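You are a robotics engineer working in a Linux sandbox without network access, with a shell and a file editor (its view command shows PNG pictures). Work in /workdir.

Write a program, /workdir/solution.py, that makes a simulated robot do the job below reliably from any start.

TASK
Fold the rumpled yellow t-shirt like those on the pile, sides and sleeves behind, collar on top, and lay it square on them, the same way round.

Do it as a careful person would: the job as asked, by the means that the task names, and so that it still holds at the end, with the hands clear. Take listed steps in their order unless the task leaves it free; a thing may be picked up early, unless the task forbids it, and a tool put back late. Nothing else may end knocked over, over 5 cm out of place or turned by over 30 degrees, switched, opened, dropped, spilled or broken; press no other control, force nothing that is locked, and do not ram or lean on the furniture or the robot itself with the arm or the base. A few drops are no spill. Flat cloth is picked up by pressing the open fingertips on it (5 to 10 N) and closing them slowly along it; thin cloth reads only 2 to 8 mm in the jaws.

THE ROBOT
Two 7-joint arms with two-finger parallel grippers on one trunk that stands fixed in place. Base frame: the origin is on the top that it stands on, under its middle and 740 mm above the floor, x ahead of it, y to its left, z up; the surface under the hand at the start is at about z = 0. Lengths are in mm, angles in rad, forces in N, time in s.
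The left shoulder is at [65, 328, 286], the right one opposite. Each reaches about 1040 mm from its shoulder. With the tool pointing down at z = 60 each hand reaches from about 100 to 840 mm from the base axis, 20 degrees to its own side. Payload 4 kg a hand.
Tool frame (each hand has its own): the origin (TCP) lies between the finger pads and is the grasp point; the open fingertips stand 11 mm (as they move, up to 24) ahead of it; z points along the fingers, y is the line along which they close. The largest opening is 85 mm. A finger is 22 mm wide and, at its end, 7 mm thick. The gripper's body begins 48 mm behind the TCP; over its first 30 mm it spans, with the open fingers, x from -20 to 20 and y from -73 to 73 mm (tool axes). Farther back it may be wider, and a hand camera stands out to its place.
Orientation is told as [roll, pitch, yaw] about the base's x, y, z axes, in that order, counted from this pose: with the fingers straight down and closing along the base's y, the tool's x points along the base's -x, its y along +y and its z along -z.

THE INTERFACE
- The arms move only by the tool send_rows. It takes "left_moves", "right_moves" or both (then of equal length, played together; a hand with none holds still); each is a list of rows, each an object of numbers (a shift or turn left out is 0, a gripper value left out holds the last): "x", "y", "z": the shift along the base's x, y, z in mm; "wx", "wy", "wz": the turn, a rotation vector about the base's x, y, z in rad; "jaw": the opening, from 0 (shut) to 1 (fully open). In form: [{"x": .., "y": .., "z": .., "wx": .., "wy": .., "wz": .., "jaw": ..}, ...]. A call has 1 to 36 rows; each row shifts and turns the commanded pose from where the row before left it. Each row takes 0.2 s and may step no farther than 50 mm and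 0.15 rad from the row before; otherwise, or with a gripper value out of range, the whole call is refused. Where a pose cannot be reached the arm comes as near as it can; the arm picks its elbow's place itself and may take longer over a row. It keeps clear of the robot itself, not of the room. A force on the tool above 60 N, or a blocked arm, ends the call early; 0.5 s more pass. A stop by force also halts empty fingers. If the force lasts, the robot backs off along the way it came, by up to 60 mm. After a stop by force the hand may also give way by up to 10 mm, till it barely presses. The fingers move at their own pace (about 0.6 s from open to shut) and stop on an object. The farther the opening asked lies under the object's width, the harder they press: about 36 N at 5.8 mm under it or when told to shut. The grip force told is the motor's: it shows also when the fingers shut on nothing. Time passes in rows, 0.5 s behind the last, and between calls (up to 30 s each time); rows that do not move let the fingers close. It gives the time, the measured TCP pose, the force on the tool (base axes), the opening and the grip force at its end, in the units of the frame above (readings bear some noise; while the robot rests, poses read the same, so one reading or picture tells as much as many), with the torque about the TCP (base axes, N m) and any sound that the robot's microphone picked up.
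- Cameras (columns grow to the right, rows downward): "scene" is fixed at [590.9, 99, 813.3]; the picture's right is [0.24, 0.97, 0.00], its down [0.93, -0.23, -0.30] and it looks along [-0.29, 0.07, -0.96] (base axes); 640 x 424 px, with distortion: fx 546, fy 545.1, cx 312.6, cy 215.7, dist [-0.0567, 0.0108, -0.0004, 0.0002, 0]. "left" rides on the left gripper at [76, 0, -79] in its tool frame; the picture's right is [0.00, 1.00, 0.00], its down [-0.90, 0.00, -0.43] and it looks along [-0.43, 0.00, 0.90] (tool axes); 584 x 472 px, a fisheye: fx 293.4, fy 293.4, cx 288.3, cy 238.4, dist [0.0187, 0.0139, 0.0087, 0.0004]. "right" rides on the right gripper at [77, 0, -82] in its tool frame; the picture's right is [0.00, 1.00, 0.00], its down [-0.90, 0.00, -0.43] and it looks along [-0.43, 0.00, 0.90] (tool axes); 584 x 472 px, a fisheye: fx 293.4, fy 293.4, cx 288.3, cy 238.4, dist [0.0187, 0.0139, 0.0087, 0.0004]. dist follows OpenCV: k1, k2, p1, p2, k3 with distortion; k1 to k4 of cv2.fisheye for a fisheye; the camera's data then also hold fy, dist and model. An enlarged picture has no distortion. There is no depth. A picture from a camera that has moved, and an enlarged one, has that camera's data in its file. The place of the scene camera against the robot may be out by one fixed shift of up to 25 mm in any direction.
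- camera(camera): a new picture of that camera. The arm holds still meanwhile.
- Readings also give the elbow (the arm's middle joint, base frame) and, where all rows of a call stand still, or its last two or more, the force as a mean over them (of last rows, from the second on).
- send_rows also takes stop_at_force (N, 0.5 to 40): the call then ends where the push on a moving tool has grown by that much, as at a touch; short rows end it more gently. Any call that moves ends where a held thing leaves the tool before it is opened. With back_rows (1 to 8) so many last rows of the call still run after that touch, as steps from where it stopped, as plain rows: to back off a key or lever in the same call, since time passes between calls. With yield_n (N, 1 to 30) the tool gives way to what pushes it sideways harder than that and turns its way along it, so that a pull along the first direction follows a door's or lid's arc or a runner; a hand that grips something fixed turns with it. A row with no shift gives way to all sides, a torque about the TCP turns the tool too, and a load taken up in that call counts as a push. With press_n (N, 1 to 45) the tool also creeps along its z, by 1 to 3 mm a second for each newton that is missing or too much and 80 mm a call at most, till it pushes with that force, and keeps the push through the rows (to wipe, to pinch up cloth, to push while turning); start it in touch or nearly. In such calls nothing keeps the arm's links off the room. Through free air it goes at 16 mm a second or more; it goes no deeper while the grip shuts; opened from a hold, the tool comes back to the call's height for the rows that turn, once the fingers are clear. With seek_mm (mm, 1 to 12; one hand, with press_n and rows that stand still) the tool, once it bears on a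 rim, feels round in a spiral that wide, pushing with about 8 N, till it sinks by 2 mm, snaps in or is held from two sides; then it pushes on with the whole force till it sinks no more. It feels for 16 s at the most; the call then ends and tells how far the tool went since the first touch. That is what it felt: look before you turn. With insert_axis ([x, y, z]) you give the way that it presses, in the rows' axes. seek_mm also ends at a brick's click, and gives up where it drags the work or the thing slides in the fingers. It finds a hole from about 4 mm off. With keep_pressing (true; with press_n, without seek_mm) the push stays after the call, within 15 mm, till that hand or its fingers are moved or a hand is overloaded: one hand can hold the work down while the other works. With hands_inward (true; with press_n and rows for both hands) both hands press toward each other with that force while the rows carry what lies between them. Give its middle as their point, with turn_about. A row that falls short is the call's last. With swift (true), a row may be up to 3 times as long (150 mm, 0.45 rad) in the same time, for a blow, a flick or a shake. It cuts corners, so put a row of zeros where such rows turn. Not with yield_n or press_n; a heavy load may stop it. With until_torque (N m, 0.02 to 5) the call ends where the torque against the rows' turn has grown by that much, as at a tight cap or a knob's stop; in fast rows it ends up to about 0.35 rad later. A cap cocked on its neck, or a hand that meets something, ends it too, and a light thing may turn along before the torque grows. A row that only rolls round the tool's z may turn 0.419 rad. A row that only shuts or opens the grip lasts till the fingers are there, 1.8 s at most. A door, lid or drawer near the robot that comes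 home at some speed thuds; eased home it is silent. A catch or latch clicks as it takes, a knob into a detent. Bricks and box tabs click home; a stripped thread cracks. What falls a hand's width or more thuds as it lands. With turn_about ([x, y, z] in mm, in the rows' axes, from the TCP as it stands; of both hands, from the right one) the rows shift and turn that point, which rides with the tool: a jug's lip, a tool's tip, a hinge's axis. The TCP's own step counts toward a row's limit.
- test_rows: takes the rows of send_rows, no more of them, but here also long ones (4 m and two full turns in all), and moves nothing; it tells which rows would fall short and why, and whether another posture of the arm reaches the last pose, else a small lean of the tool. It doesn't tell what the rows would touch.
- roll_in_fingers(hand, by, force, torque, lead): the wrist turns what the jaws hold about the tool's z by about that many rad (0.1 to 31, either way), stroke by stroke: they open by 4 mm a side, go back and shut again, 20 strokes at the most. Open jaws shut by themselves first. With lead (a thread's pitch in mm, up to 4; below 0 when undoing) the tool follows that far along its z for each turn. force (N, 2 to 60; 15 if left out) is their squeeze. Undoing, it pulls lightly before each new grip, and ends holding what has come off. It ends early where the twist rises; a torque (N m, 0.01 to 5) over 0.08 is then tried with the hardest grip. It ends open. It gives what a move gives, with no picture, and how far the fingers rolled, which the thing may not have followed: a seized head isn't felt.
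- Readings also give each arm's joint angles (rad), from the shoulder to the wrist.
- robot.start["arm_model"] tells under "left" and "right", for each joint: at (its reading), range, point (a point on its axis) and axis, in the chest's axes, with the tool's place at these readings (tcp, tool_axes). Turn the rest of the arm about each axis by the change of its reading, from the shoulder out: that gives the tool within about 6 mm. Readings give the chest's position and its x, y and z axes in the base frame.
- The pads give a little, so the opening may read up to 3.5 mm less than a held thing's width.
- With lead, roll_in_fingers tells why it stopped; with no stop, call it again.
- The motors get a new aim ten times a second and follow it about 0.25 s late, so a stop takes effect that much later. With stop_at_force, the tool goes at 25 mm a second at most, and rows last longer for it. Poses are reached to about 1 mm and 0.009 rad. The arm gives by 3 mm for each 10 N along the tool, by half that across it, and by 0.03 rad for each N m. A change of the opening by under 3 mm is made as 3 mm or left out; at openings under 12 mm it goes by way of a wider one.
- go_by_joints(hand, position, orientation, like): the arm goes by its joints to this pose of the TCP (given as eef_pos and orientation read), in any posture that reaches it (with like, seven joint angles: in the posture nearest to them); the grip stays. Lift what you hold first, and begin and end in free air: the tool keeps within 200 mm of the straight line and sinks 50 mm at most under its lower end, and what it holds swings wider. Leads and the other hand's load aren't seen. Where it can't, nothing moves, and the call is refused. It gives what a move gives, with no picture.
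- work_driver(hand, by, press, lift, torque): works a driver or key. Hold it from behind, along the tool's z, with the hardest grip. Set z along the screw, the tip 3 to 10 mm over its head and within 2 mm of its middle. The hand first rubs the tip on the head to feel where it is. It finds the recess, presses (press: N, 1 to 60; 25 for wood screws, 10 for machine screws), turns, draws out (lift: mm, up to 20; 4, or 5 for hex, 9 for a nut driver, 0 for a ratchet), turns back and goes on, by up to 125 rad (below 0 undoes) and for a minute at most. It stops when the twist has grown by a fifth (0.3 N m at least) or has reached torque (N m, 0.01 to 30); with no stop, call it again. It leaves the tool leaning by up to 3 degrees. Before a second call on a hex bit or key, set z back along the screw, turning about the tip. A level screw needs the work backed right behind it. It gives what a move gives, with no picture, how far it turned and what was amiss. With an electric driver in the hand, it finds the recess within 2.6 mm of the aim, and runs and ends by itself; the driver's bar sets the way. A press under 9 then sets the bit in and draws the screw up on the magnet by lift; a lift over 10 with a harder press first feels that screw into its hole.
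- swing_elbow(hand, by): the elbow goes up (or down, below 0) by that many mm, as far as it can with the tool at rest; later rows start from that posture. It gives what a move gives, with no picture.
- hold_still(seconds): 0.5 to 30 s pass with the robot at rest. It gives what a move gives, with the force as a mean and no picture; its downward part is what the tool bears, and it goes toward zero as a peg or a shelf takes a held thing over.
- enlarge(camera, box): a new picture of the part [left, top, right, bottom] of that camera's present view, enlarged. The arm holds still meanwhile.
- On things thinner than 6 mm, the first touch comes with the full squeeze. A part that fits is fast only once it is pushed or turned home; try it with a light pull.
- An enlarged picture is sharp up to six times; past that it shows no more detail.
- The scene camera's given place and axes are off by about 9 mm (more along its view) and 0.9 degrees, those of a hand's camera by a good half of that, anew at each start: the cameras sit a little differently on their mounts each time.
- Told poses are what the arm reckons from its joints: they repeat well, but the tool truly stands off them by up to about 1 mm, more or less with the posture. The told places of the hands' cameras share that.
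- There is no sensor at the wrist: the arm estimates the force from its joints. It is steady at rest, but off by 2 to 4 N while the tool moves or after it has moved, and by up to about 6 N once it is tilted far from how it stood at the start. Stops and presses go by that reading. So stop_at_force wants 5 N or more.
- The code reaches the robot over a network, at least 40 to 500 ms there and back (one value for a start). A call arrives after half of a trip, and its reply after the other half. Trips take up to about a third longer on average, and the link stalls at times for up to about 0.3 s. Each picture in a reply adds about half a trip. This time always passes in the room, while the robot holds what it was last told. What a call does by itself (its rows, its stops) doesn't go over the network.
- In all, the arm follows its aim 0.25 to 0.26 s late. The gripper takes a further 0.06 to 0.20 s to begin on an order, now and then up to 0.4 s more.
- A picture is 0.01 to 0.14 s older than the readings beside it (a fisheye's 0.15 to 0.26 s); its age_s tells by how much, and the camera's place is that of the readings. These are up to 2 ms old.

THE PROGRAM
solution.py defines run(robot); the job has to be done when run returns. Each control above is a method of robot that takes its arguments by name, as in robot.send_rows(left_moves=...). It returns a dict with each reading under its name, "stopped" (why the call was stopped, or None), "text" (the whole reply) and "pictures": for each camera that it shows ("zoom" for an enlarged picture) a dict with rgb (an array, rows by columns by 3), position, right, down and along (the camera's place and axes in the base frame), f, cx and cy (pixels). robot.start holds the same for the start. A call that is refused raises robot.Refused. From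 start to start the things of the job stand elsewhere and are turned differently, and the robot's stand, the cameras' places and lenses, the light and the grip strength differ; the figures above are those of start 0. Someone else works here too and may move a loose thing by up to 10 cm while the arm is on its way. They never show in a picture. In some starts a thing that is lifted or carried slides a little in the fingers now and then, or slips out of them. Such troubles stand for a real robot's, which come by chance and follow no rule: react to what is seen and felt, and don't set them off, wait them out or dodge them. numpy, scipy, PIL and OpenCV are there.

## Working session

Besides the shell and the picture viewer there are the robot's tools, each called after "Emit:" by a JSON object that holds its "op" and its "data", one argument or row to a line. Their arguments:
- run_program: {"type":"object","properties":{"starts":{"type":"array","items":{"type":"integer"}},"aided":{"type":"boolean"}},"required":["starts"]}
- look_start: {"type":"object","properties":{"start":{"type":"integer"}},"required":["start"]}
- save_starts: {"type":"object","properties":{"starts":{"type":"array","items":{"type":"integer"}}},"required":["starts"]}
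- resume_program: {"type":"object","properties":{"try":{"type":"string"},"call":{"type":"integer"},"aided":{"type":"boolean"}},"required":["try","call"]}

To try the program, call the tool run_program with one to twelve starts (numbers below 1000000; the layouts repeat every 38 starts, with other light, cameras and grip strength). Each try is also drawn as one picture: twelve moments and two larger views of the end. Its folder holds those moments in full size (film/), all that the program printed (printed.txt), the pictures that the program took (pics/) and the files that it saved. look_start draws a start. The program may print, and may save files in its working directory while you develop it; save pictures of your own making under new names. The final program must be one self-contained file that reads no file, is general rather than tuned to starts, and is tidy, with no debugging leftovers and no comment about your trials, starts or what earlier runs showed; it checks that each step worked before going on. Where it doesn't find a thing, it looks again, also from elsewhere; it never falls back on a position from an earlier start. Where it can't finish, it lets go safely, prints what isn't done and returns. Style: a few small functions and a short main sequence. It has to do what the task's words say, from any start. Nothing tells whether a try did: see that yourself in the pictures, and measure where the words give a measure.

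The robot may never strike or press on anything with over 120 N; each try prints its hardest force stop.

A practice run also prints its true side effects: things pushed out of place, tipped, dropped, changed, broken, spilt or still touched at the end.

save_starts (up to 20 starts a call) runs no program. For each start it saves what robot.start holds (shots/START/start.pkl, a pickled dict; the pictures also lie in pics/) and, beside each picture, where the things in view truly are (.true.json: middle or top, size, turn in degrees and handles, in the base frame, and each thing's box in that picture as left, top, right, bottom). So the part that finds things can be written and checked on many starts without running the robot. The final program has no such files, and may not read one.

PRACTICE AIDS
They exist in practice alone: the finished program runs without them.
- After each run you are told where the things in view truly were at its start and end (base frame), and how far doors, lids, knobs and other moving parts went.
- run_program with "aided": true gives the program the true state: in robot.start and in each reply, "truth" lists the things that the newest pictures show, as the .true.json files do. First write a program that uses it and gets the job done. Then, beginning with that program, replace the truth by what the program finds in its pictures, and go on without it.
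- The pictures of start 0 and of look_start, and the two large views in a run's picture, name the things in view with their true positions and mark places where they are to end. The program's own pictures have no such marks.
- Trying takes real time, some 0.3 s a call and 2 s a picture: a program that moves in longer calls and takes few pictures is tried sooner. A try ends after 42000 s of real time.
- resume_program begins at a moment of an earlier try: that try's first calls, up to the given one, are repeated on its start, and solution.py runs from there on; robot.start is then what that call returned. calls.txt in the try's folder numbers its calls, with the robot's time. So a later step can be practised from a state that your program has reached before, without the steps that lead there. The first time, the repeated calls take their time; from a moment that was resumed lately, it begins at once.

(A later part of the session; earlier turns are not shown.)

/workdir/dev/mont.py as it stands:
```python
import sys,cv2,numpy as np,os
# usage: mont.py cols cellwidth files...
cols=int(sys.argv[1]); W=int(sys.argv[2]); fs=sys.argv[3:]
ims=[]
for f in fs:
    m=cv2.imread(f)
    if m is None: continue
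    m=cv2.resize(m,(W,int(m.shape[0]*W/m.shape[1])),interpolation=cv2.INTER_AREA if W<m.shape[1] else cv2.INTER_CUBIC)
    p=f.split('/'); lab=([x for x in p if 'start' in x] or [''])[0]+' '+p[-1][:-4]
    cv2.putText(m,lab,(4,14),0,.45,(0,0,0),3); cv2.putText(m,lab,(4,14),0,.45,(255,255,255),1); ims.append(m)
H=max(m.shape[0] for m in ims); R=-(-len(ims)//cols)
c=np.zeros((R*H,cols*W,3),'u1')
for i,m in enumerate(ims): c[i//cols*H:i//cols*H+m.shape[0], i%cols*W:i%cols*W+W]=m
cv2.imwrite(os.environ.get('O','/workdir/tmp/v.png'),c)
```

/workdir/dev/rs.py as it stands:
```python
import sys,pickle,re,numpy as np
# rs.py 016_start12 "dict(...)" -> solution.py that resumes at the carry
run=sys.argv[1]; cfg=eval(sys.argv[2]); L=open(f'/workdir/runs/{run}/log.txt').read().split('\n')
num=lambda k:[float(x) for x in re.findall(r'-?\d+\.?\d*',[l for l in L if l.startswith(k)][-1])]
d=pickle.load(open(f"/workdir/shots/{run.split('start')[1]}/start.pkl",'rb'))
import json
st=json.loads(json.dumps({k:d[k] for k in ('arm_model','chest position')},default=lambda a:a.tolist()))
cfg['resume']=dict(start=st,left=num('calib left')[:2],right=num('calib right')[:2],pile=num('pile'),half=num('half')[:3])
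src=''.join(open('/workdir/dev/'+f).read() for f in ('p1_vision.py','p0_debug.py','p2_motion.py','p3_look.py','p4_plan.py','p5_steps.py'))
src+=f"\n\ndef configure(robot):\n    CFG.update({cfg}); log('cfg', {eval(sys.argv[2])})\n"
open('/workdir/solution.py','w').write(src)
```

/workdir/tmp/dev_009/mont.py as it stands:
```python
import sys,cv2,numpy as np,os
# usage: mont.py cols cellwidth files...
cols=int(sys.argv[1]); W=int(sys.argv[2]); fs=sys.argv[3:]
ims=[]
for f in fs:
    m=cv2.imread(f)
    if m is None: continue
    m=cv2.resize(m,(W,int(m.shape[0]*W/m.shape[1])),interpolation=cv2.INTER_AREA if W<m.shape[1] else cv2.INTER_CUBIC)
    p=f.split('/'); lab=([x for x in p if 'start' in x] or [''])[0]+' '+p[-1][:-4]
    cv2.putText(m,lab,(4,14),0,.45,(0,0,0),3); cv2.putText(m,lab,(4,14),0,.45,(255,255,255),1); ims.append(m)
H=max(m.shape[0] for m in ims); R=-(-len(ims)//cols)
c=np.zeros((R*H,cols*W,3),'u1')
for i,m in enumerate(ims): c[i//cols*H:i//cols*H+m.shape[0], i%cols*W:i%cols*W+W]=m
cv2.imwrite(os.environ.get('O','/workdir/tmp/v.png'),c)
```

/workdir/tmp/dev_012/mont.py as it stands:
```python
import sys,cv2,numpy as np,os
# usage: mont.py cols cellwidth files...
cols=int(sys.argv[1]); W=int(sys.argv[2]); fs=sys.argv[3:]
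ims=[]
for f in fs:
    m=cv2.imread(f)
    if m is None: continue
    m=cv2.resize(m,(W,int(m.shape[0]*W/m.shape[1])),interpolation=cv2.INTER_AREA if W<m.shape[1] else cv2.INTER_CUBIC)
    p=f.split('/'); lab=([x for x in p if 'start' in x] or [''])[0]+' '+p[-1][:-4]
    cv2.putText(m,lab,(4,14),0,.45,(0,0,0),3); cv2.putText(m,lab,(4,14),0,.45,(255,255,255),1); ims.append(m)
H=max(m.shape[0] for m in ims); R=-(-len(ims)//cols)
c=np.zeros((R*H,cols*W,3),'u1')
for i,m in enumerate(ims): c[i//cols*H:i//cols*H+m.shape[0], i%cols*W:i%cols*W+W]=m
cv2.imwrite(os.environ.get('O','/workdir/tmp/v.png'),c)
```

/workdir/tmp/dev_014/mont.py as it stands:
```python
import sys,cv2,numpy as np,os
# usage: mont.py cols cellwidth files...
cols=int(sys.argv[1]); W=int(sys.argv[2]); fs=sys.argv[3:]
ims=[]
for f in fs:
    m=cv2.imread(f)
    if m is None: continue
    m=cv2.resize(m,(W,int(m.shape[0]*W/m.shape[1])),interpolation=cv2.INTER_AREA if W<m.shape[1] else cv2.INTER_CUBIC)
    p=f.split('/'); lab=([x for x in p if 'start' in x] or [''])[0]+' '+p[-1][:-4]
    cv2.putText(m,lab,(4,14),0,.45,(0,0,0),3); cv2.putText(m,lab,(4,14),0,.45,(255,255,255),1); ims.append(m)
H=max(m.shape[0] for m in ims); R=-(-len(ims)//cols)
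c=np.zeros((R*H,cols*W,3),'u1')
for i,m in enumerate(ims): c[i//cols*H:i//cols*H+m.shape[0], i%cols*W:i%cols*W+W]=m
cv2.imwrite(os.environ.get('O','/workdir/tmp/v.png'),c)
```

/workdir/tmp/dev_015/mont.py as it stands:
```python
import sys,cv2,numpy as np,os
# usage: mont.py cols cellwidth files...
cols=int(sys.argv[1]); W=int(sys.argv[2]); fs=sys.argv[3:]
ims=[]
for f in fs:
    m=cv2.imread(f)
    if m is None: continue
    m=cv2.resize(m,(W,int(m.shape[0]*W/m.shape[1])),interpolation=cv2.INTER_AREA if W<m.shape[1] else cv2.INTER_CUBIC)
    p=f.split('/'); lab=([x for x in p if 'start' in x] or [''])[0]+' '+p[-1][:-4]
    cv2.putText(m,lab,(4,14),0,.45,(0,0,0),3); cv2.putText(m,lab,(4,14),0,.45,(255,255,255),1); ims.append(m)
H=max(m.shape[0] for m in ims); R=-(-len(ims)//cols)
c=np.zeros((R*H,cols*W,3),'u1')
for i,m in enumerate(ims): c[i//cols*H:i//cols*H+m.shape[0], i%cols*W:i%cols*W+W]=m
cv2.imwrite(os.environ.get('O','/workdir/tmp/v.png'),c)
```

Emit:
{"op": "resume_program", "data": {
  "try": "016_start12",
  "call": 101,
  "aided": true
}}

```text
start 12: the program ran to its end; ended at 317 s after 18 calls; force stops 0; side effects: none; picture: runs/021_start12/film.png
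truly, at the start (base frame, mm): yellow t-shirt middle [568.0, -3.0, 32.0], its own corners (two of the hem, then the upper outer ends) [[507.0, 47.0, 1.0], [565.0, 4.0, 1.0], [537.0, -109.0, 1.0], [580.0, 91.0, 1.0]], the middle of its top edge [614.0, -76.0, 5.0], 20% lying open
truly, at the end (base frame, mm): yellow t-shirt middle [842.0, 189.0, 54.0], its own corners (two of the hem, then the upper outer ends) [[747.0, 179.0, 47.0], [863.0, 288.0, 48.0], [844.0, 246.0, 54.0], [774.0, 187.0, 43.0]], the middle of its top edge [745.0, 282.0, 43.0], 32% lying open
```

```bash
cd /workdir/dev; python3 rs.py 016_start12 "dict(match=0.6,high=34,bow=36,shift=16)"
```

```text
(no output)
```

Emit:
{"op": "resume_program", "data": {
  "try": "016_start12",
  "call": 101,
  "aided": true
}}

```text
start 12: the program ran to its end; ended at 316 s after 18 calls; force stops 0; side effects: none; picture: runs/022_start12/film.png
truly, at the start (base frame, mm): yellow t-shirt middle [568.0, -3.0, 32.0], its own corners (two of the hem, then the upper outer ends) [[507.0, 47.0, 1.0], [565.0, 4.0, 1.0], [537.0, -109.0, 1.0], [580.0, 91.0, 1.0]], the middle of its top edge [614.0, -76.0, 5.0], 20% lying open
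truly, at the end (base frame, mm): yellow t-shirt middle [836.0, 195.0, 55.0], its own corners (two of the hem, then the upper outer ends) [[744.0, 185.0, 46.0], [856.0, 279.0, 47.0], [847.0, 247.0, 53.0], [776.0, 195.0, 45.0]], the middle of its top edge [740.0, 290.0, 41.0], 32% lying open
```

```bash
cd /workdir; grep -hE "^(end|track|TROUBLE|cfg)|TRUE end" runs/02[012]*/log.txt | cut -c1-250; python3 dev/mont.py 3 450 runs/02[012]*/z_end1.png runs/02[012]*/z_side1.png
```

```text
cfg {'match': 0.5, 'aside': -200}
track stack 33.62 left: [502.26, -175.5, 5.93, 2.4, 0.09, -0.08, 0.0] -> [733.84, 195.44, 60.0, 5.13, 0.41, 0.44, 0.0] right: [370.99, -129.39, 5.0, 2.8, 0.0, -0.0, 0.0] -> [835.16, 100.09, 60.0, 5.53, 0.41, 0.44, 0.0]
cfg {'match': 0.6}
track stack 8.85 right: [353.63, -117.37, 8.84, 1.63, -0.03, 0.48, 0.0] -> [846.01, 90.03, 60.0, 1.22, 0.31, 0.81, 0.0] left: [400.03, 13.55, 7.98, 4.37, 0.12, 0.35, 0.0] -> [941.2, 191.19, 60.0, 3.96, 0.65, 0.24, 0.0]
end [-91.19, 94.09] [-125.53, 111.34] loose 8.88
   TRUE end name=yellow t-shirt centre=[842.0, 189.0, 54.0] corners=[[688.0, 203.0, 49.0], [853.0, 55.0, 60.0], [970.0, 188.0, 64.0], [798.0, 338.0, 51.0]] top_z=85.0 own_corners=[[747.0, 179.0, 47.0], [863.0, 288.0, 48.0], [844.0, 246.0, 54.0], [774
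cfg {'match': 0.6, 'high': 34, 'bow': 36, 'shift': 16}
track stack 8.65 right: [354.04, -117.07, 8.84, 1.63, -0.03, 0.48, 0.0] -> [841.1, 94.57, 70.0, 1.22, 0.31, 0.82, 0.0] left: [400.07, 14.11, 7.93, 4.37, 0.12, 0.35, 0.0] -> [936.38, 195.81, 70.0, 3.96, 0.63, 0.25, 0.0]
end [-93.07, 97.27] [-116.59, 119.24] loose 9.38
   TRUE end name=yellow t-shirt centre=[836.0, 195.0, 55.0] corners=[[682.0, 212.0, 43.0], [844.0, 62.0, 65.0], [961.0, 194.0, 68.0], [795.0, 346.0, 49.0]] top_z=86.0 own_corners=[[744.0, 185.0, 46.0], [856.0, 279.0, 47.0], [847.0, 247.0, 53.0], [776
```

View /workdir/tmp/v.png

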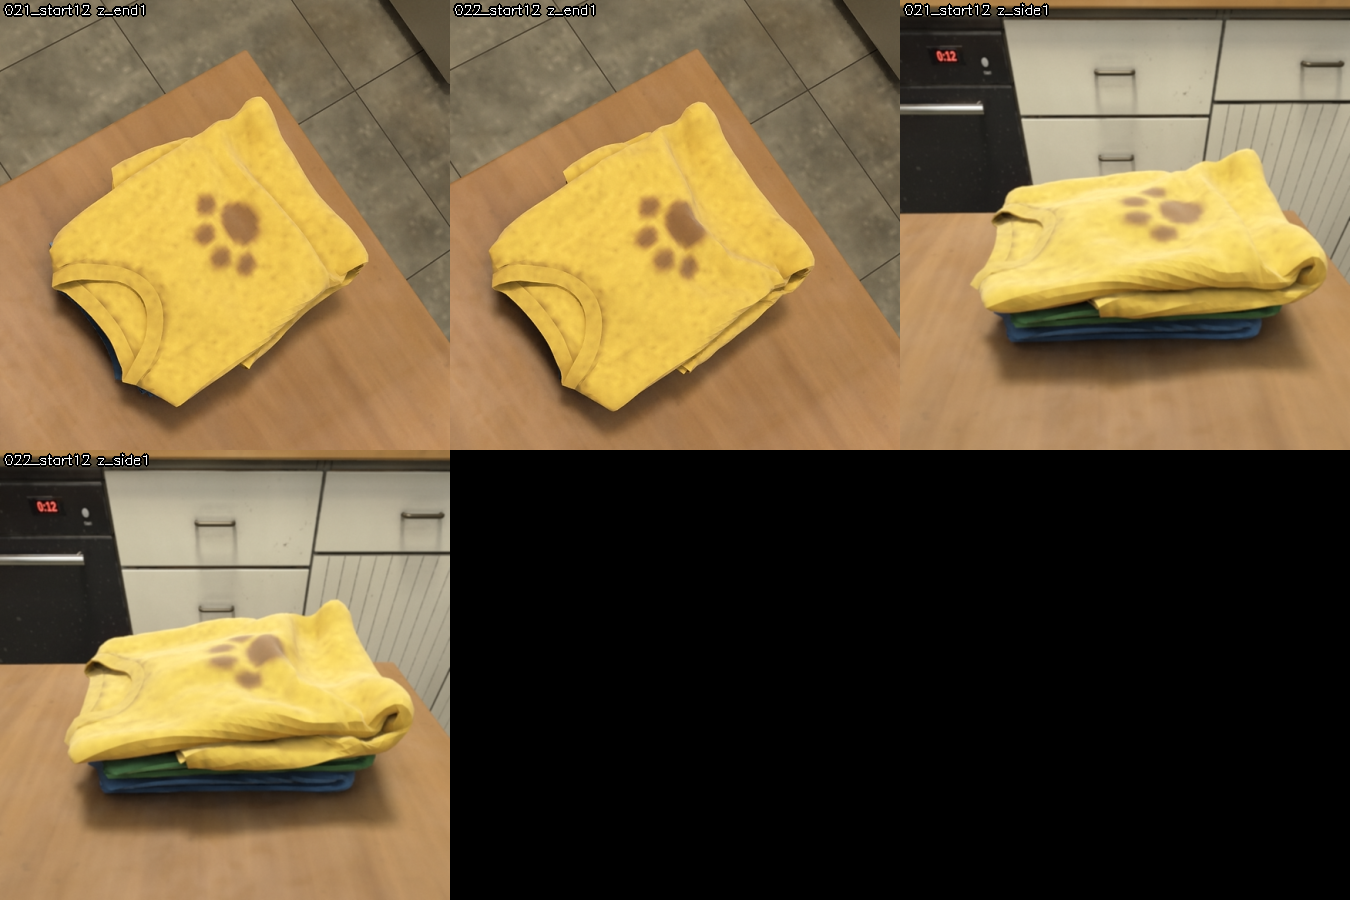

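```bash
cd /workdir/dev; wc -l p*.py; cat p1_vision.py p0_debug.py
```

```text
   43 p0_debug.py
  122 p1_vision.py
  306 p2_motion.py
  162 p3_look.py
  115 p4_plan.py
  360 p5_steps.py
 1108 total
"""Fold the rumpled yellow t-shirt like those on the pile and lay it on them."""
from contextlib import suppress

import cv2
import numpy as np
from scipy import ndimage
from scipy.spatial.transform import Rotation

HANDS = ('left', 'right')
CELL, ORIGIN, SHAPE = 2.0, np.array([-260.0, -800.0]), (740, 800)
GRID = ORIGIN + CELL * np.moveaxis(np.indices(SHAPE), 0, -1)
UNSEEN, OTHER, WOOD, YELLOW, PILE = range(5)


def unit(v):
    return v / (np.linalg.norm(v, axis=-1, keepdims=True) + 1e-9)


def heading(v):
    return np.arctan2(v[..., 1], v[..., 0])


def toward(angle):
    return np.stack([np.cos(angle), np.sin(angle)], -1)


def left_of(v):
    return np.stack([-v[..., 1], v[..., 0]], -1)


def length(v):
    return np.linalg.norm(v, axis=-1)


def wrap(angle):
    return (angle + np.pi) % (2 * np.pi) - np.pi


def turned(v, angle):
    return v * np.cos(angle)[..., None] + left_of(v) * np.sin(angle)[..., None]


def excess(amount, scale):
    """A cost that is 0 up to a limit and 1 where the limit is passed by scale."""
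    return (np.maximum(amount, 0) / scale) ** 2


# ---------------------------------------------------------------- pictures

def project(pic, points):
    """Pixel places of points in the base frame; negative where a point can't be seen."""
    d = points - pic['position']
    x, y, z = d @ pic['right'], d @ pic['down'], d @ pic['along']
    off_axis = np.arctan2(np.hypot(x, y), z)
    scale = off_axis * np.polyval([*pic['dist'][::-1], 1], off_axis ** 2) / (np.hypot(x, y) + 1e-9)
    seen = off_axis < 1.3
    u, v = pic['f'] * x * scale + pic['cx'], pic['fy'] * y * scale + pic['cy']
    return np.where(seen, u, -99).astype('f4'), np.where(seen, v, -99).astype('f4')


def from_above(pic, image, z, blend=cv2.INTER_NEAREST):
    """An image that goes with the picture, as a map of the level plane at height z."""
    return cv2.remap(image, *project(pic, np.dstack([GRID, np.full(SHAPE, z)])), blend)


def hsv_of(pic):
    return cv2.split(cv2.cvtColor(cv2.GaussianBlur(pic['rgb'].astype('f4') / 255, (0, 0), 0.7), cv2.COLOR_RGB2HSV))


def label(pic):
    """Sort the pixels by colour. Colours count from the table's, which takes out a colour cast."""
    hue, sat, val = hsv_of(pic)
    tint, level = hue + 25 * sat, sat + 0.6 * val
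    woody = (hue > 15) & (tint < 52) & (sat > 0.2) & (sat < 0.56) & (level > 0.7)
    if woody.sum() < 500:
        return np.full(hue.shape, UNSEEN, 'u1')
    wood_hue, wood_sat, wood_val, wood_tint, wood_level = (np.median(a[woody]) for a in (hue, sat, val, tint, level))
    labels = np.full(hue.shape, OTHER, 'u1')
    labels[(abs(tint - wood_tint) < 11) & (level > wood_level - 0.19) & (sat < wood_sat + 0.2)] = WOOD
    labels[(hue > 85) & (hue < 250) & (sat > np.interp(val, [0.6, 0.9], [0.2, 0.12])) & (val > 0.2)] = PILE
    vivid = sat > np.interp(val, [0.15, 0.6, 0.85, 0.96], [0.55, 0.33, 0.22, 0.08])
    pale = (val > 1.03 * wood_val) & (hue > wood_hue + 12) & (hue < 100) & (sat > 0.05) & (sat < 0.3) & (hue + 200 * sat < 125)
    labels[(tint > wood_tint + 9.5) & (hue > wood_hue + 4) & (hue < 72) & vivid | pale | (val > 0.97) & (sat < 0.12)] = YELLOW
    rows, columns = np.indices(hue.shape)
    labels[(rows > pic['cy'] + 0.17 * pic['f']) | (np.hypot(rows - pic['cy'], columns - pic['cx']) > pic['f'])] = UNSEEN
    return labels


def blob(mask):
    """The largest patch of a map, with its holes filled."""
    mask = cv2.morphologyEx(mask.astype('u1'), cv2.MORPH_OPEN, np.ones((3, 3), 'u1'))
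    count, parts, stats, _ = cv2.connectedComponentsWithStats(mask)
    if count < 2:
        return mask > 0
    return ndimage.binary_fill_holes(parts == 1 + np.argmax(stats[1:, cv2.CC_STAT_AREA]))


def area(mask):
    return mask.sum() * CELL ** 2


def outline(mask):
    """The rim of a patch as points 2 mm apart, counter-clockwise."""
    rim = max(cv2.findContours(mask.astype('u1'), cv2.RETR_EXTERNAL, cv2.CHAIN_APPROX_NONE)[0], key=len)
    rim = ndimage.gaussian_filter1d(ORIGIN + CELL * rim[:, 0, ::-1], 1.0, axis=0, mode='wrap')
    if np.sum(left_of(rim) * np.roll(rim, -1, 0)) < 0:
        rim = rim[::-1]
    rim = np.vstack([rim, rim[:1]])
    run = np.r_[0, np.cumsum(length(np.diff(rim, axis=0)))]
    at = np.arange(0, run[-1], 2.0)
    return np.column_stack([np.interp(at, run, rim[:, i]) for i in (0, 1)])


def bends(rim, span=12):
    """For each point of a rim, how far it turns there (convex above 0) and the outward direction."""
    before, after = unit(rim - np.roll(rim, span, 0)), unit(np.roll(rim, -span, 0) - rim)
    return wrap(heading(after) - heading(before)), -left_of(unit(before + after))


def corners(rim, least=0.6):
    turn, _ = bends(rim)
    return np.flatnonzero((turn == ndimage.maximum_filter1d(turn, 21, mode='wrap')) & (turn > least))
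import time as _time  #D
_T0 = _time.time(); _N = [0]; _E = [0]; CFG = {}  #D
def log(*a):  #D
    with open('log.txt', 'a') as f: print(*[np.round(x, 2).tolist() if isinstance(x, (np.ndarray, float)) else x for x in a], file=f)  #D
def show(name, pic, mask=None, marks=(), z=4):  #D
    im = from_above(pic, pic['rgb'], z, cv2.INTER_LINEAR)[..., ::-1].copy()  #D
    if mask is not None: cv2.drawContours(im, cv2.findContours(mask.astype('u1'), cv2.RETR_EXTERNAL, cv2.CHAIN_APPROX_NONE)[0], -1, (255, 0, 0), 1)  #D
    for m in marks: cv2.circle(im, tuple(int(v) for v in ((np.array(m)[:2] - ORIGIN) / CELL)[::-1]), 3, (0, 0, 255), -1)  #D
    c = np.argwhere(mask).mean(0).astype(int) if mask is not None and mask.any() else np.array([330, 400])  #D
    im = np.pad(im, ((160, 160), (160, 160), (0, 0)))[c[0]:c[0] + 320, c[1]:c[1] + 320][::-1, ::-1]  #D
    _N[0] += 1; cv2.imwrite(f'd{_N[0]:02d}_{name}.png', im)  #D
def truth(tag, r):  #D
    for t in r.get('truth', []):  #D
        log('   TRUE', tag, *[f'{k}={v}' for k, v in t.items() if k not in ('box', 'tilt')])  #D
def show_bench(b, pics):  #D
    im = np.zeros((*SHAPE, 3), 'u1')  #D
    for p in pics[::-1]:  #D
        ok = from_above(p, p['labels'], 0) > 0; im[ok] = from_above(p, p['rgb'], 0, cv2.INTER_LINEAR)[ok][..., ::-1]  #D
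    im[abs(b.room_map) < 3] = (0, 0, 255); im[abs(b.pile.distance(GRID)) < 2] = (255, 0, 255)  #D
    h = np.array([[0, 158], [262, 158], [270, 205], [385, 160], [428, 60], [412, 0.]]); h = turned(np.vstack([h, (h * [1, -1])[::-1]]), b.site[2]) + b.site[:2]  #D
    cv2.polylines(im, [((h - ORIGIN) / CELL)[:, ::-1].astype('i4')], True, (255, 0, 0), 2)  #D
    _N[0] += 1; cv2.imwrite(f'd{_N[0]:02d}_bench.png', im[60:700, 80:720][::-1, ::-1])  #D
def end_pictures(arms, pile):  #D
    pic = arms.picture('left'); u, v = project(pic, np.r_[pile.middle, pile.top][None]); r = pic['f'] * 170 / length(pic['position'] - np.r_[pile.middle, 50])  #D
    box = [int(max(0, u[0] - r)), int(max(0, v[0] - r)), int(min(583, u[0] + r)), int(min(471, v[0] + r))]  #D
    _E[0] += 1; cv2.imwrite(f'z_end{_E[0]}.png', arms.robot.enlarge(camera='left', box=box)['pictures']['zoom']['rgb'][..., ::-1])  #D
    out = unit(pile.middle - arms.arm['right'].foot); side = left_of(pile.up); side = side * np.sign(side @ out); d = unit(side + 0.4 * out)  #D
    if arms.travel({'right': pose(pile.middle - 240 * d, 70, heading(d) + np.pi, 1.1 * d, 1)}):  #D
        pic = arms.picture('right'); u, v = project(pic, np.r_[pile.middle, pile.top][None]); r = pic['f'] * 160 / length(pic['position'] - np.r_[pile.middle, 50])  #D
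        box = [int(max(0, u[0] - r)), int(max(0, v[0] - r * 0.55)), int(min(583, u[0] + r)), int(min(471, v[0] + r * 0.55))]  #D
        cv2.imwrite(f'z_side{_E[0]}.png', arms.robot.enlarge(camera='right', box=box)['pictures']['zoom']['rgb'][..., ::-1])  #D
    arms.travel({})  #D
VARIANTS = [{}]  #D
def configure(robot):  #D
    CFG.update(VARIANTS[variant(robot) % len(VARIANTS)]); log('cfg', CFG)  #D
def resumed(robot):  #D
    R = CFG['resume']; robot.start.update(R['start']); arms = Arms(robot)  #D
    for h in HANDS: arms.camera_error[h][:2] = R[h]; arms.yaw[h] = arms.arm[h].free_yaw(arms.at(h))  #D
    b = Bench.__new__(Bench); b.arms = arms; b.room_map = np.full(SHAPE, 500.); b.pile = arms.pile = p = Pile.__new__(Pile)  #D
    p.middle = np.array(R['pile'][:2]); p.width, p.long, p.top = R['pile'][2:5]; p.up = toward(np.radians(R['pile'][5])); b.check_pile = lambda s: 0  #D
    s = Shirt.__new__(Shirt); s.arms = arms; s.place = np.array(R['half']) / [1, 1, 57.3]; s.see(s.point([320, 0]), 10); s.place = ahead(s.place, s.ends(0)[0])  #D
    stack(b, s)  #D
    with suppress(Trouble): inspect(b, s)  #D
```

```bash
cd /workdir/dev; cat p2_motion.py p3_look.py
```

```text
# ---------------------------------------------------------------- the arms

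TIP = 24
LEAST_SPAN = 262


class Trouble(Exception):
    """A step went wrong; the shirt has to be looked at afresh."""


class Missed(Trouble):
    """A pinch got no cloth, so the shirt lies much as it did."""


def pose(xy, z, yaw=0.0, lean=(0.0, 0.0), jaw=0.0):
    """An aim for a hand's fingertips, or an array of them. lean is the fingers' level direction, as long as their tilt."""
    xy, lean = np.asarray(xy, float), np.asarray(lean, float)
    return np.stack(np.broadcast_arrays(xy[..., 0], xy[..., 1], z, yaw, lean[..., 0], lean[..., 1], jaw), -1)


def turn_of(aim):
    tilt = np.stack([aim[..., 5], -aim[..., 4], 0 * aim[..., 3]], -1)
    return Rotation.from_rotvec(tilt) * Rotation.from_rotvec(aim[..., 3:4] * [0, 0, 1])


def raised(level, angle):
    """The direction that rises by an angle from a level one."""
    return np.concatenate([unit(level) * np.cos(angle)[..., None], np.sin(angle)[..., None]], -1)


def pointing(aim):
    return raised(aim[..., 4:6], length(aim[..., 4:6]) - np.pi / 2)


def between(a, b, shares):
    return a[..., None, :] + (b - a)[..., None, :] * np.array(shares)[:, None]


class Arm:
    """The build of one arm: what it reaches and where its links then are, with the elbow up."""

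    def __init__(self, start, hand):
        model = start['arm_model'][hand]
        joints = np.array(model['point'])
        self.shoulder = np.r_[joints[0, :2], joints[1, 2]] + start['chest position']
        self.foot = self.shoulder[:2]
        self.upper, self.fore, self.hand = length(np.diff([*joints[1::2], model['tcp']], axis=0)) + [0, 0, TIP]

    def elbow_and_wrist(self, aims):
        wrist = aims[..., :3] - self.hand * pointing(aims)
        out = wrist - self.shoulder
        span = length(out)
        kink = np.arccos(np.clip((span ** 2 + self.upper ** 2 - self.fore ** 2) / (2 * span * self.upper), -1, 1))
        return self.shoulder + self.upper * raised(out[..., :2], np.arcsin(out[..., 2] / span) + kink), wrist

    def shortfall(self, aims):
        """By about how many mm each aim lies beyond what shoulder, elbow and wrist allow."""
        elbow, wrist = self.elbow_and_wrist(aims)
        span = length(wrist - self.shoulder)
        bend = np.arccos(np.clip(np.sum(unit(wrist - elbow) * pointing(aims), -1), -1, 1))
        return np.maximum.reduce([span - (self.upper + self.fore - 17), LEAST_SPAN - span, 300 * (bend - 1.8)])

    def within_reach(self, aims):
        """The aims, each leant from or toward the shoulder as little as reaching it takes."""
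        flat = aims.reshape(-1, 7).copy()
        cramped = length(self.elbow_and_wrist(flat)[1] - self.shoulder) < LEAST_SPAN
        step = pose([0, 0], 0, lean=unit(flat[:, :2] - self.foot) * np.where(cramped, -0.015, 0.025)[:, None])
        short = self.shortfall(flat)
        leaning = np.flatnonzero(short > 0)
        while len(leaning):
            less = self.shortfall(flat[leaning] + step[leaning])
            gain = less < short[leaning] - 0.3
            leaning, less = leaning[gain], less[gain]
            flat[leaning] += step[leaning]
            short[leaning] = less
            leaning = leaning[less > 0]
        return flat.reshape(aims.shape)

    def free_yaw(self, aims):
        """The yaw at which the last joint stands in the middle of its range."""
        return heading(self.elbow_and_wrist(aims)[1][..., :2] - self.foot) + np.pi

    def spine(self, aims):
        """Points along the arm, from the fingers back."""
        elbow, wrist = self.elbow_and_wrist(aims)
        return np.concatenate([between(aims[..., :3], wrist, [0.2, 0.5, 0.75, 1]),
                               between(wrist, elbow, [0.25, 0.5, 0.75, 1]),
                               between(elbow, self.shoulder, [0.25, 0.5, 0.75])], -2)


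class Arms:
    """Both arms: their readings, moves through lists of aims, and their cameras."""

    def __init__(self, robot):
        self.robot, self.now = robot, robot.start
        self.arm = {h: Arm(robot.start, h) for h in HANDS}
        self.posts = np.array([robot.start['chest position'][:2], *(a.foot for a in self.arm.values())])
        self.yaw, self.jaw = dict.fromkeys(HANDS, np.pi), dict.fromkeys(HANDS, 1.0)
        self.camera_error = {h: np.zeros(3) for h in HANDS}
        self.pile = None

    def turn(self, hand):
        return Rotation.from_euler('xyz', self.now[hand + '_orientation'])

    def at(self, hand, shift=(0, 0, 0), z=None, jaw=None):
        """The hand's present pose as an aim, with the given changes."""
        fingers = self.turn(hand).apply([0, 0, -1])
        place = self.now[hand + '_eef_pos'] + TIP * fingers + shift
        aim = pose(place[:2], place[2] if z is None else z, 0, unit(fingers[:2]) * np.arccos(min(-fingers[2], 1)),
                   self.jaw[hand] if jaw is None else jaw)
        aim[3] = self.yaw[hand] + wrap((turn_of(aim).inv() * self.turn(hand)).as_rotvec()[2] - self.yaw[hand])
        return aim

    def span(self):
        return length(self.at('left')[:2] - self.at('right')[:2])

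    def holds(self, hand):
        return self.now[hand + '_gripper_width'] > 1.0

    def rows(self, legs, step):
        """Rows that take the hands through the legs, each a dict with an aim for every hand that moves."""
        last = {h: self.at(h) for h in legs[0]}
        sent, rows = dict(last), {h: [] for h in last}
        for leg in legs:
            fine = np.array([[sent[h], *self.arm[h].within_reach(np.linspace(last[h], leg[h], 41)[1:])] for h in leg])
            change = np.diff(fine, axis=1)
            effort = np.maximum(length(change[..., :3]) / step, (abs(change[..., 3]) + length(change[..., 4:6])) / 0.145)
            done = np.r_[0, np.cumsum(effort.max(0) + 1e-6)]
            marks = np.linspace(0, done[-1], int(done[-1]) + 2)
            for h, path in zip(leg, fine):
                path = np.column_stack([np.interp(marks, done, column) for column in path.T])
                steps = np.hstack([np.diff(path[:, :3] - TIP * pointing(path), axis=0),
                                   (turn_of(path[1:]) * turn_of(path[:-1]).inv()).as_rotvec()])
                rows[h] += [dict(zip(('x', 'y', 'z', 'wx', 'wy', 'wz', 'jaw'), map(float, [*s, leg[h][6]]))) for s in steps]
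                sent[h], last[h] = path[-1], leg[h]
        return rows

    def move(self, *legs, step=46, **options):
        """Go through the legs; tells whether the hands got to the end."""
        rows = self.rows(legs, step)
        for h, aim in legs[-1].items():
            self.jaw[h] = aim[6]
        for first in range(0, len(rows[next(iter(rows))]), 36):
            self.now = self.robot.send_rows(**{h + '_moves': r[first:first + 36] for h, r in rows.items()}, **options)
            self.note(len(rows[next(iter(rows))][first:first + 36]))  #D
            for h in rows:
                self.yaw[h] = self.arm[h].free_yaw(self.at(h))
            if self.now['stopped'] or 'out of reach' in self.now['text']:
                return False
        return True

    def note(self, n=0):  #D
        import inspect; r = self.now  #D
        extra = [l[:230] for l in r['text'].split('\n') if not l.startswith(('left_', 'right_', 'chest', 'time', 'left joints', 'right joints'))]  #D
        log(f"  {inspect.stack()[2].function}[{n}] t={r['time']} r={_time.time() - _T0:.0f}", *[f"{h[0]}:{np.round(r[h + '_eef_pos']).astype(int).tolist()} F{np.round(r[h + '_wrist_force']).astype(int).tolist()} w{r[h + '_gripper_width']} q{r[h + '_joint angles'][2]:.1f},{r[h + '_joint angles'][6]:.1f}" for h in HANDS], *extra)  #D

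    def rest_aim(self, hand):
        return pose(self.arm[hand].foot * [1, 1.15] + [330, 0], 376, np.pi, jaw=1)

    def travel(self, aims):
        """Take the hands to their aims, or to rest; they draw apart on the way, to turn clear of each other."""
        aims = {h: aims.get(h, self.rest_aim(h)) for h in HANDS}
        apart = np.array([0.4, 0.4, 0.4, 0, 0.4, 0.4, 0])
        legs = [{h: aim + apart * (self.rest_aim(h) - aim) for h, aim in end.items()}
                for end in ({h: self.at(h) for h in HANDS}, aims)]
        return self.move(*legs, aims, aims, aims) or self.move(aims, aims, aims)

    def unwind(self):
        """Bring both arms into a posture with the elbow up and the last joint free to turn either way."""
        for hand in HANDS:
            with suppress(self.robot.Refused):
                self.now = self.robot.go_by_joints(hand=hand, position=(self.rest_aim(hand)[:3] + [0, 0, TIP]).tolist(),
                                                   orientation=[0, 0, np.pi], like=[0, 0.3, 0, 1.4, 0, 1.4, 0])
            self.yaw[hand] = np.pi

    def straighten(self):
        """Unwind the arms where an elbow has drifted to the side."""
        if max(abs(self.now[h + '_joint angles'][2]) for h in HANDS) > CFG.get('drift', 0.5):
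            self.travel({})
            self.unwind()

    def picture(self, hand):
        """A labelled picture from the hand's camera, with the robot's own links blanked out."""
        reply = self.robot.camera(camera=hand)
        self.seen = reply  #D
        pic = dict(reply['pictures'][hand])
        pic['position'] = pic['position'] - self.turn(hand).apply(self.camera_error[hand])
        pic['labels'] = label(pic)
        links = [[[*self.posts[0], 0], [*self.posts[0], 600]]]
        for h, arm in self.arm.items():
            joints = [[*arm.foot, 0], arm.shoulder, self.now[h + '_elbow'], arm.elbow_and_wrist(self.at(h))[1]]
            links += zip(joints, joints[1:] + [self.at(h)[:3]] * (h != hand))
        points = np.vstack([np.linspace(a, b, 12) for a, b in links])
        for u, v, far in zip(*project(pic, points), length(points - pic['position'])):
            if u != -99:
                cv2.circle(pic['labels'], (int(u), int(v)), int(pic['f'] * 62 / far), UNSEEN, -1)
        return pic


# ---------------------------------------------------------------- choosing how to move

TWISTS = np.array([0, 0.4, -0.4, 0.8, -0.8])
PINCH_HEIGHT = 5


def best_yaws(arm, path, other):
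    """Of the yaws that make much the same grip, the best for the wrist's range, a level pinch and the other hand."""
    off = path[..., 3] - arm.free_yaw(path)
    twists = np.tile(TWISTS, 2)
    middle = (off.max(-1) + off.min(-1))[..., None] / 2
    shifts = wrap(middle + twists + np.repeat([0, np.pi], len(TWISTS))) - middle
    yaws = path[..., None, :, 3] + shifts[..., None]
    roll = abs(off[..., None, :] + shifts[..., None]).max(-1)
    cost = excess(roll - 2.6, 0.15) + excess(roll - 1.2, 1.5) + excess(abs(twists), 0.5)
    cost += excess(abs(np.sum(left_of(toward(yaws[..., 0])) * path[..., :1, 4:6], -1)) - 0.04, 0.08)
    if other is not None:
        gap = (other - path)[..., None, :, :2]
        camera = yaws + np.pi - heading(gap)
        cost += excess(100 * np.cos(camera) + 50 * abs(np.sin(camera)) - length(gap) / 2, 8).max(-1)
    return np.take_along_axis(shifts, cost.argmin(-1)[..., None], -1), cost.min(-1)


def fitted(arms, wishes):
    """The hands' paths as the arms can follow them, and how awkward that is; under about 3 is easy."""
    paths = {h: arms.arm[h].within_reach(wish) for h, wish in wishes.items()}
    spines = {h: arms.arm[h].spine(path) for h, path in paths.items()}
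    cost = 0
    for hand, path in paths.items():
        shift, yaw_cost = best_yaws(arms.arm[hand], path, next((p for h, p in paths.items() if h != hand), None))
        path[..., 3] += shift
        forced = length(path[..., 4:6] - wishes[hand][..., 4:6])
        cost += yaw_cost + excess(forced[..., 0], 0.25) + excess(forced[..., -1], 0.6) + excess(forced.max(-1), 1.0)
        cost += excess(arms.arm[hand].shortfall(path).max(-1), 4) + excess(70 - path[..., 0].min(-1), 20)
        to_posts = length(spines[hand][..., None, :2] - arms.posts)
        cost += excess(125 - to_posts[..., 0].min((-1, -2)), 15) + excess(140 - to_posts[..., :3, 1:].min((-1, -2, -3)), 15)
        if arms.pile:
            way = between(path[..., :-1, :3], path[..., 1:, :3], [0, 0.5, 1])
            cost += excess(np.minimum(50 - arms.pile.distance(way[..., :2]), arms.pile.top + 3 - way[..., 2]).max((-1, -2)), 4)
    if len(paths) == 2:
        gaps = length(spines['left'][..., :, None, :] - spines['right'][..., None, :, :]).min(-1)
        apart = length(paths['left'][..., :2] - paths['right'][..., :2])[..., None]
        for wanted, scale in ((175, 14), (260, 90)):
            cost += excess((np.clip(apart - 5, 130, wanted) - gaps).max((-1, -2)), scale)
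    return paths, cost


def ways(arms, track):
    """Both ways to share a track's grips out among the hands. A track holds aims by station and by grip."""
    return [fitted(arms, {h: track[..., i, :] for i, h in enumerate(hands[:track.shape[-2]])})
            for hands in (HANDS, HANDS[::-1])]


def awkward(arms, track):
    return np.minimum(*(cost for _, cost in ways(arms, track)))


def easiest(arms, track):
    return min(ways(arms, track), key=lambda way: way[1])[0]


def placed(track, place):
    """A track given in a frame of its own, in the base frame. A place is x, y and a heading, or an array of them."""
    place = place[..., None, None, :]
    return pose(turned(track[..., :2], place[..., 2]) + place[..., :2], track[..., 2], track[..., 3] + place[..., 2],
                turned(track[..., 4:6], place[..., 2]))


def ahead(place, distance, turn=0.0):
    """The place that lies that far along a place's x, turned by an angle."""
    return np.concatenate([place[..., :2] + toward(place[..., 2]) * distance, place[..., 2:] + turn], -1)


def folding(grips, ends, outs, land, stations=7):
    """A track that takes each grip, pinched along its outward direction, over in an arch to its end."""
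    way = ends - grips
    t = np.linspace(0, 1, stations)[:, None]
    z = PINCH_HEIGHT + (land - PINCH_HEIGHT) * t + 0.375 * length(way) * np.sin(np.pi * t)
    return pose(grips + way * (1 - np.cos(np.pi * t[..., None])) / 2, z, heading(outs) + np.pi / 2,
                -CFG.get('fold_lean', 0.4) * t[..., None] * unit(way))


def carrying(grips, outs, start, end, lay):
    """A track that lifts cloth by grips fixed in a frame, takes the frame from start to end and lays the cloth down
    behind it. lay tells for the last stations how far short of the end they are, their height and their backward lean."""
    start, end = np.broadcast_arrays(start, end)
    end = np.concatenate([end[..., :2], start[..., 2:] + wrap(end[..., 2:] - start[..., 2:])], -1)
    back, z, lean = np.transpose(lay)
    z, lean = np.r_[PINCH_HEIGHT, [z[0] + 15] * 3, z], np.r_[np.array([0, 0, 1 / 3, 2 / 3]) * lean[0], lean]
    places = np.stack([ahead(end, -distance) for distance in back], -2)
    places = np.concatenate([between(start, places[..., 0, :], [0, 0, 1 / 3, 2 / 3]), places], -2)
    held = pose(grips, z[:, None], heading(outs) + np.pi / 2, lean[:, None, None] * [-1, 0])
    return placed(held[:, None], places)[..., 0, :, :]


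def shirt_lay(hang, run, lean, spare=0):
    """The stations that lay down cloth of a hanging length, or longer by spare, while the hands go on by run."""
    return [[run + 30 + spare, hang + 6 + spare, 0], [run - 10, hang - 39, 0.2 * lean], [run / 2, hang - run / 2 - 9, 0.6 * lean],
            [30, hang - run + 21, lean], [0, 8, lean]]


def packet_lay(hang, floor):
    lean, bow, drag = CFG.get('lean', 0.6), CFG.get('bow', 28), CFG.get('drag', 2)
    return [[hang + drag + 22, floor + hang + 30, lean], [hang + drag, floor + hang - 2, lean],
            [0.6 * hang, floor + 0.6 * hang + bow, lean], [28, floor + 20 + bow, lean], [0, floor + CFG.get('high', 24), lean]]


# ---------------------------------------------------------------- looking

LOOK_HEIGHT = 450
SURVEY = np.array([[400.0, 0], [700, 0], [480, 330], [480, -330]])


def look(arms, spot):
    """A picture from each hand, with both pointing at the table beside a spot."""
    spot = np.maximum(spot * max(1, 400 / length(spot)), [250, -330])
    forward = unit(sum(unit(spot - arm.foot) for arm in arms.arm.values()))
    tilt = np.arange(0, 0.9, 0.02)
    views = {}
    for hand, side in zip(HANDS, (130, -130)):
        target = spot + side * left_of(forward)
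        out = unit(target - arms.arm[hand].foot)
        aims = pose(target - LOOK_HEIGHT * np.sin(tilt)[:, None] * out, LOOK_HEIGHT * np.cos(tilt),
                    np.pi + heading(forward), tilt[:, None] * out, 1)
        views[hand] = aims[np.argmin(arms.arm[hand].shortfall(aims))]
    arms.straighten()
    arms.travel(views)
    return [arms.picture(h) for h in HANDS]


def patch(pics, kind, heights, within=True):
    """Where some picture shows that kind of thing at all of the heights, and none shows another kind."""
    maps = np.array([[from_above(p, p['labels'], z) for z in np.atleast_1d(heights)] for p in pics])
    wholes = np.array([[blob((m == kind) & within) for m in views] for views in maps])
    return blob(wholes.all(1).any(0) & ~np.any((maps >= WOOD) & ~wholes, (0, 1)))


def find(arms, kind, spot, z, within=True):
    """Pictures from above the shirt or the pile and its patch; it is sought at the spot, then all over the table."""
    for spot in [spot, *SURVEY]:
        for _ in range(3):
            pics = look(arms, spot)
            mask = patch(pics, kind, z, within)
            if area(mask) < 4000:
                break
            if length(GRID[mask].mean(0) - spot) < 70:
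                return pics, mask
            spot = GRID[mask].mean(0)
    raise Trouble('the shirt is not to be seen' if kind == YELLOW else 'the pile is not to be seen')


def calibrate(arms, hand, spot):
    """Find how the hand's camera sits off its told place: it looks down from one point, turned both ways."""
    foot = arms.arm[hand].foot
    eye = foot + unit(spot - foot) * np.clip(length(spot - foot), 330, 470)
    row, column = ((eye - ORIGIN) / CELL).astype(int)
    seen, turns = [], []
    for yaw in heading(eye - foot) + np.pi + np.array([-1.5, 1.5]):
        arms.travel({hand: pose(eye + 76 * toward(yaw), 396, yaw, jaw=1)})
        pic = arms.picture(hand)
        view = np.log(from_above(pic, pic['rgb'], 0, cv2.INTER_LINEAR)[row - 80:row + 80, column - 80:column + 80] + 10.0)
        seen.append((view - cv2.GaussianBlur(view, (0, 0), 8)).astype('f4'))
        turns.append(arms.turn(hand).as_matrix()[:2, :2])
    match = cv2.matchTemplate(seen[0], seen[1][20:-20, 20:-20], cv2.TM_CCOEFF_NORMED)
    shift = CELL * (np.array(np.unravel_index(match.argmax(), match.shape)) - 20)
    log('calib', hand, np.linalg.solve(turns[0] - turns[1], shift), float(match.max()))  #D
    if match.max() > 0.4:
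        arms.camera_error[hand][:2] += np.linalg.solve(turns[0] - turns[1], shift)


def table_room(pics, posts):
    """A map of how far each point lies inside the table's edge."""
    maps = np.array([from_above(p, p['labels'], 0) for p in pics])
    top = np.sum(maps >= WOOD, 0) > np.sum(maps == OTHER, 0)
    top = blob(cv2.morphologyEx(top.astype('u1'), cv2.MORPH_OPEN, np.ones((15, 15), 'u1')))
    cells = np.vstack([np.argwhere(top), (posts - [60, 0] - ORIGIN) / CELL])
    top = cv2.fillConvexPoly(np.zeros(SHAPE, 'u1'), cv2.convexHull(cells[:, ::-1].astype('i4')), 1)
    return CELL * (ndimage.distance_transform_edt(top) - ndimage.distance_transform_edt(1 - top))


class Pile:
    """The top shirt of the pile: its middle, size and height, and the direction in which its collar lies."""

    def __init__(self, arms, spot, table, z=30):
        pics, mask = find(arms, PILE, spot, z, table)
        tops = []
        for pic in pics:
            hue = hsv_of(pic)[0]
            usual = np.median(from_above(pic, hue, z)[mask])
            tops.append(((pic['labels'] == PILE) & (abs(hue - usual) < 35)).astype('u1'))
        heights = np.arange(20.0, 110, 4)
        pairs = [[(from_above(p, t, z) > 0) & table for p, t in zip(pics, tops)] for z in heights]
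        best = np.argmax([(a & b).sum() / max((a | b).sum(), 1) for a, b in pairs])
        points = GRID[blob(pairs[best][0] & pairs[best][1])]
        if len(points) * CELL ** 2 < 15000:
            raise Trouble('the pile is not clearly to be seen')
        middle, size, angle = cv2.minAreaRect(points.astype('f4'))
        axis = toward(np.radians(angle) + np.pi / 2 * (size[1] > size[0]))
        self.middle, self.width, self.long = np.array(middle), min(size) + 3 * CELL, max(size) + 4 * CELL
        along = (points - self.middle) @ axis
        self.up = axis * np.sign(np.sum(along < along.min() + 20) - np.sum(along > along.max() - 20))
        self.top = heights[best] + 8
        log('pile', self.middle, self.width, self.long, self.top, np.degrees(heading(self.up)))  #D

    def distance(self, points):
        d = points - self.middle
        return np.maximum(abs(d @ self.up) - self.long / 2, abs(d @ left_of(self.up)) - self.width / 2)


class Shirt:
    """The shirt as last seen, in a frame at the middle of its hem: x toward the collar, y across."""

    def __init__(self, arms):
        self.arms, self.place = arms, np.zeros(3)
        self.see(SURVEY[0])

    def see(self, spot=None, z=4):
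        self.pics, self.mask = find(self.arms, YELLOW, self.middle if spot is None else spot, z)
        self.middle, self.outline = GRID[self.mask].mean(0), outline(self.mask)
        name = __import__('inspect').stack()[1].function.strip('_'); show(name, self.pics[0], self.mask, z=np.mean(z)); truth(name, {'truth': [t for t in self.arms.seen.get('truth', []) if 'yellow' in t['name']]})  #D

    @property
    def rim(self):
        return turned(self.outline - self.place[:2], -self.place[2])

    def point(self, local):
        return self.place[:2] + turned(np.asarray(local, float), self.place[2])

    def edges(self, level):
        """The right and the left edge at that distance from the hem."""
        cut = self.rim[abs(self.rim[:, 0] - level) < 4, 1]
        return np.array([cut.min(), cut.max()]) if len(cut) else np.zeros(2)

    def ends(self, across):
        """How far along the cloth begins and ends at that distance from its middle line."""
        cut = self.rim[abs(self.rim[:, 1] - across) < 8, 0]
        return np.array([cut.min(), cut.max()]) if len(cut) else np.zeros(2)

    def find_hem(self, width, room, depth=100):
        """Set the frame at the squarest end of about that width on the table; tells how well it fills a rectangle."""
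        points, best = GRID[self.mask], 0
        for up in toward(np.radians(np.arange(0, 360, 1.5))):
            along, across = self.outline @ up, self.outline @ left_of(up)
            end = across[along < along.min() + depth]
            origin = up * along.min() + left_of(up) * (end.min() + end.max()) / 2
            fill = np.sum(points @ up < along.min() + depth) * CELL ** 2 / (depth * np.ptp(end))
            if abs(np.ptp(end) / width - 1) < 0.15 and room(origin) > 10 and fill > best:
                best, self.place = fill, np.r_[origin, heading(up)]
        log('hem', best, self.place * [1, 1, 57.3], self.edges(100), self.rim[:, 0].max())  #D
        return best

    def align(self, levels, middles):
        """Set the frame's x on a line through the given middles, and its origin on the hem."""
        slope, offset = np.polyfit(levels, middles, 1)
        self.place = np.r_[self.point([0, offset]), self.place[2] + np.arctan(slope)]
        self.place = ahead(self.place, self.rim[abs(self.rim[:, 1]) < 60, 0].min())

    def shows_print(self, z=4):
        """Whether the dark print on the chest, which marks the front, is to be seen."""
        local = turned(GRID - self.place[:2], -self.place[2])
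        inside = ndimage.binary_erosion(ndimage.binary_closing(self.mask, iterations=12), iterations=2)
        inside &= (abs(local[..., 1]) < 70) & (abs(local[..., 0] - 270) < 90)
        pic = max(self.pics, key=lambda p: np.sum(from_above(p, p['labels'], z)[inside] == YELLOW))
        green = from_above(pic, pic['rgb'][..., 1].astype('f4'), z, cv2.INTER_LINEAR)
        dark = inside & (from_above(pic, pic['labels'], z) != YELLOW) & (green < 0.8 * np.median(green[self.mask]))
        log('print', float(area(dark)))  #D
        return area(dark) > 120
```

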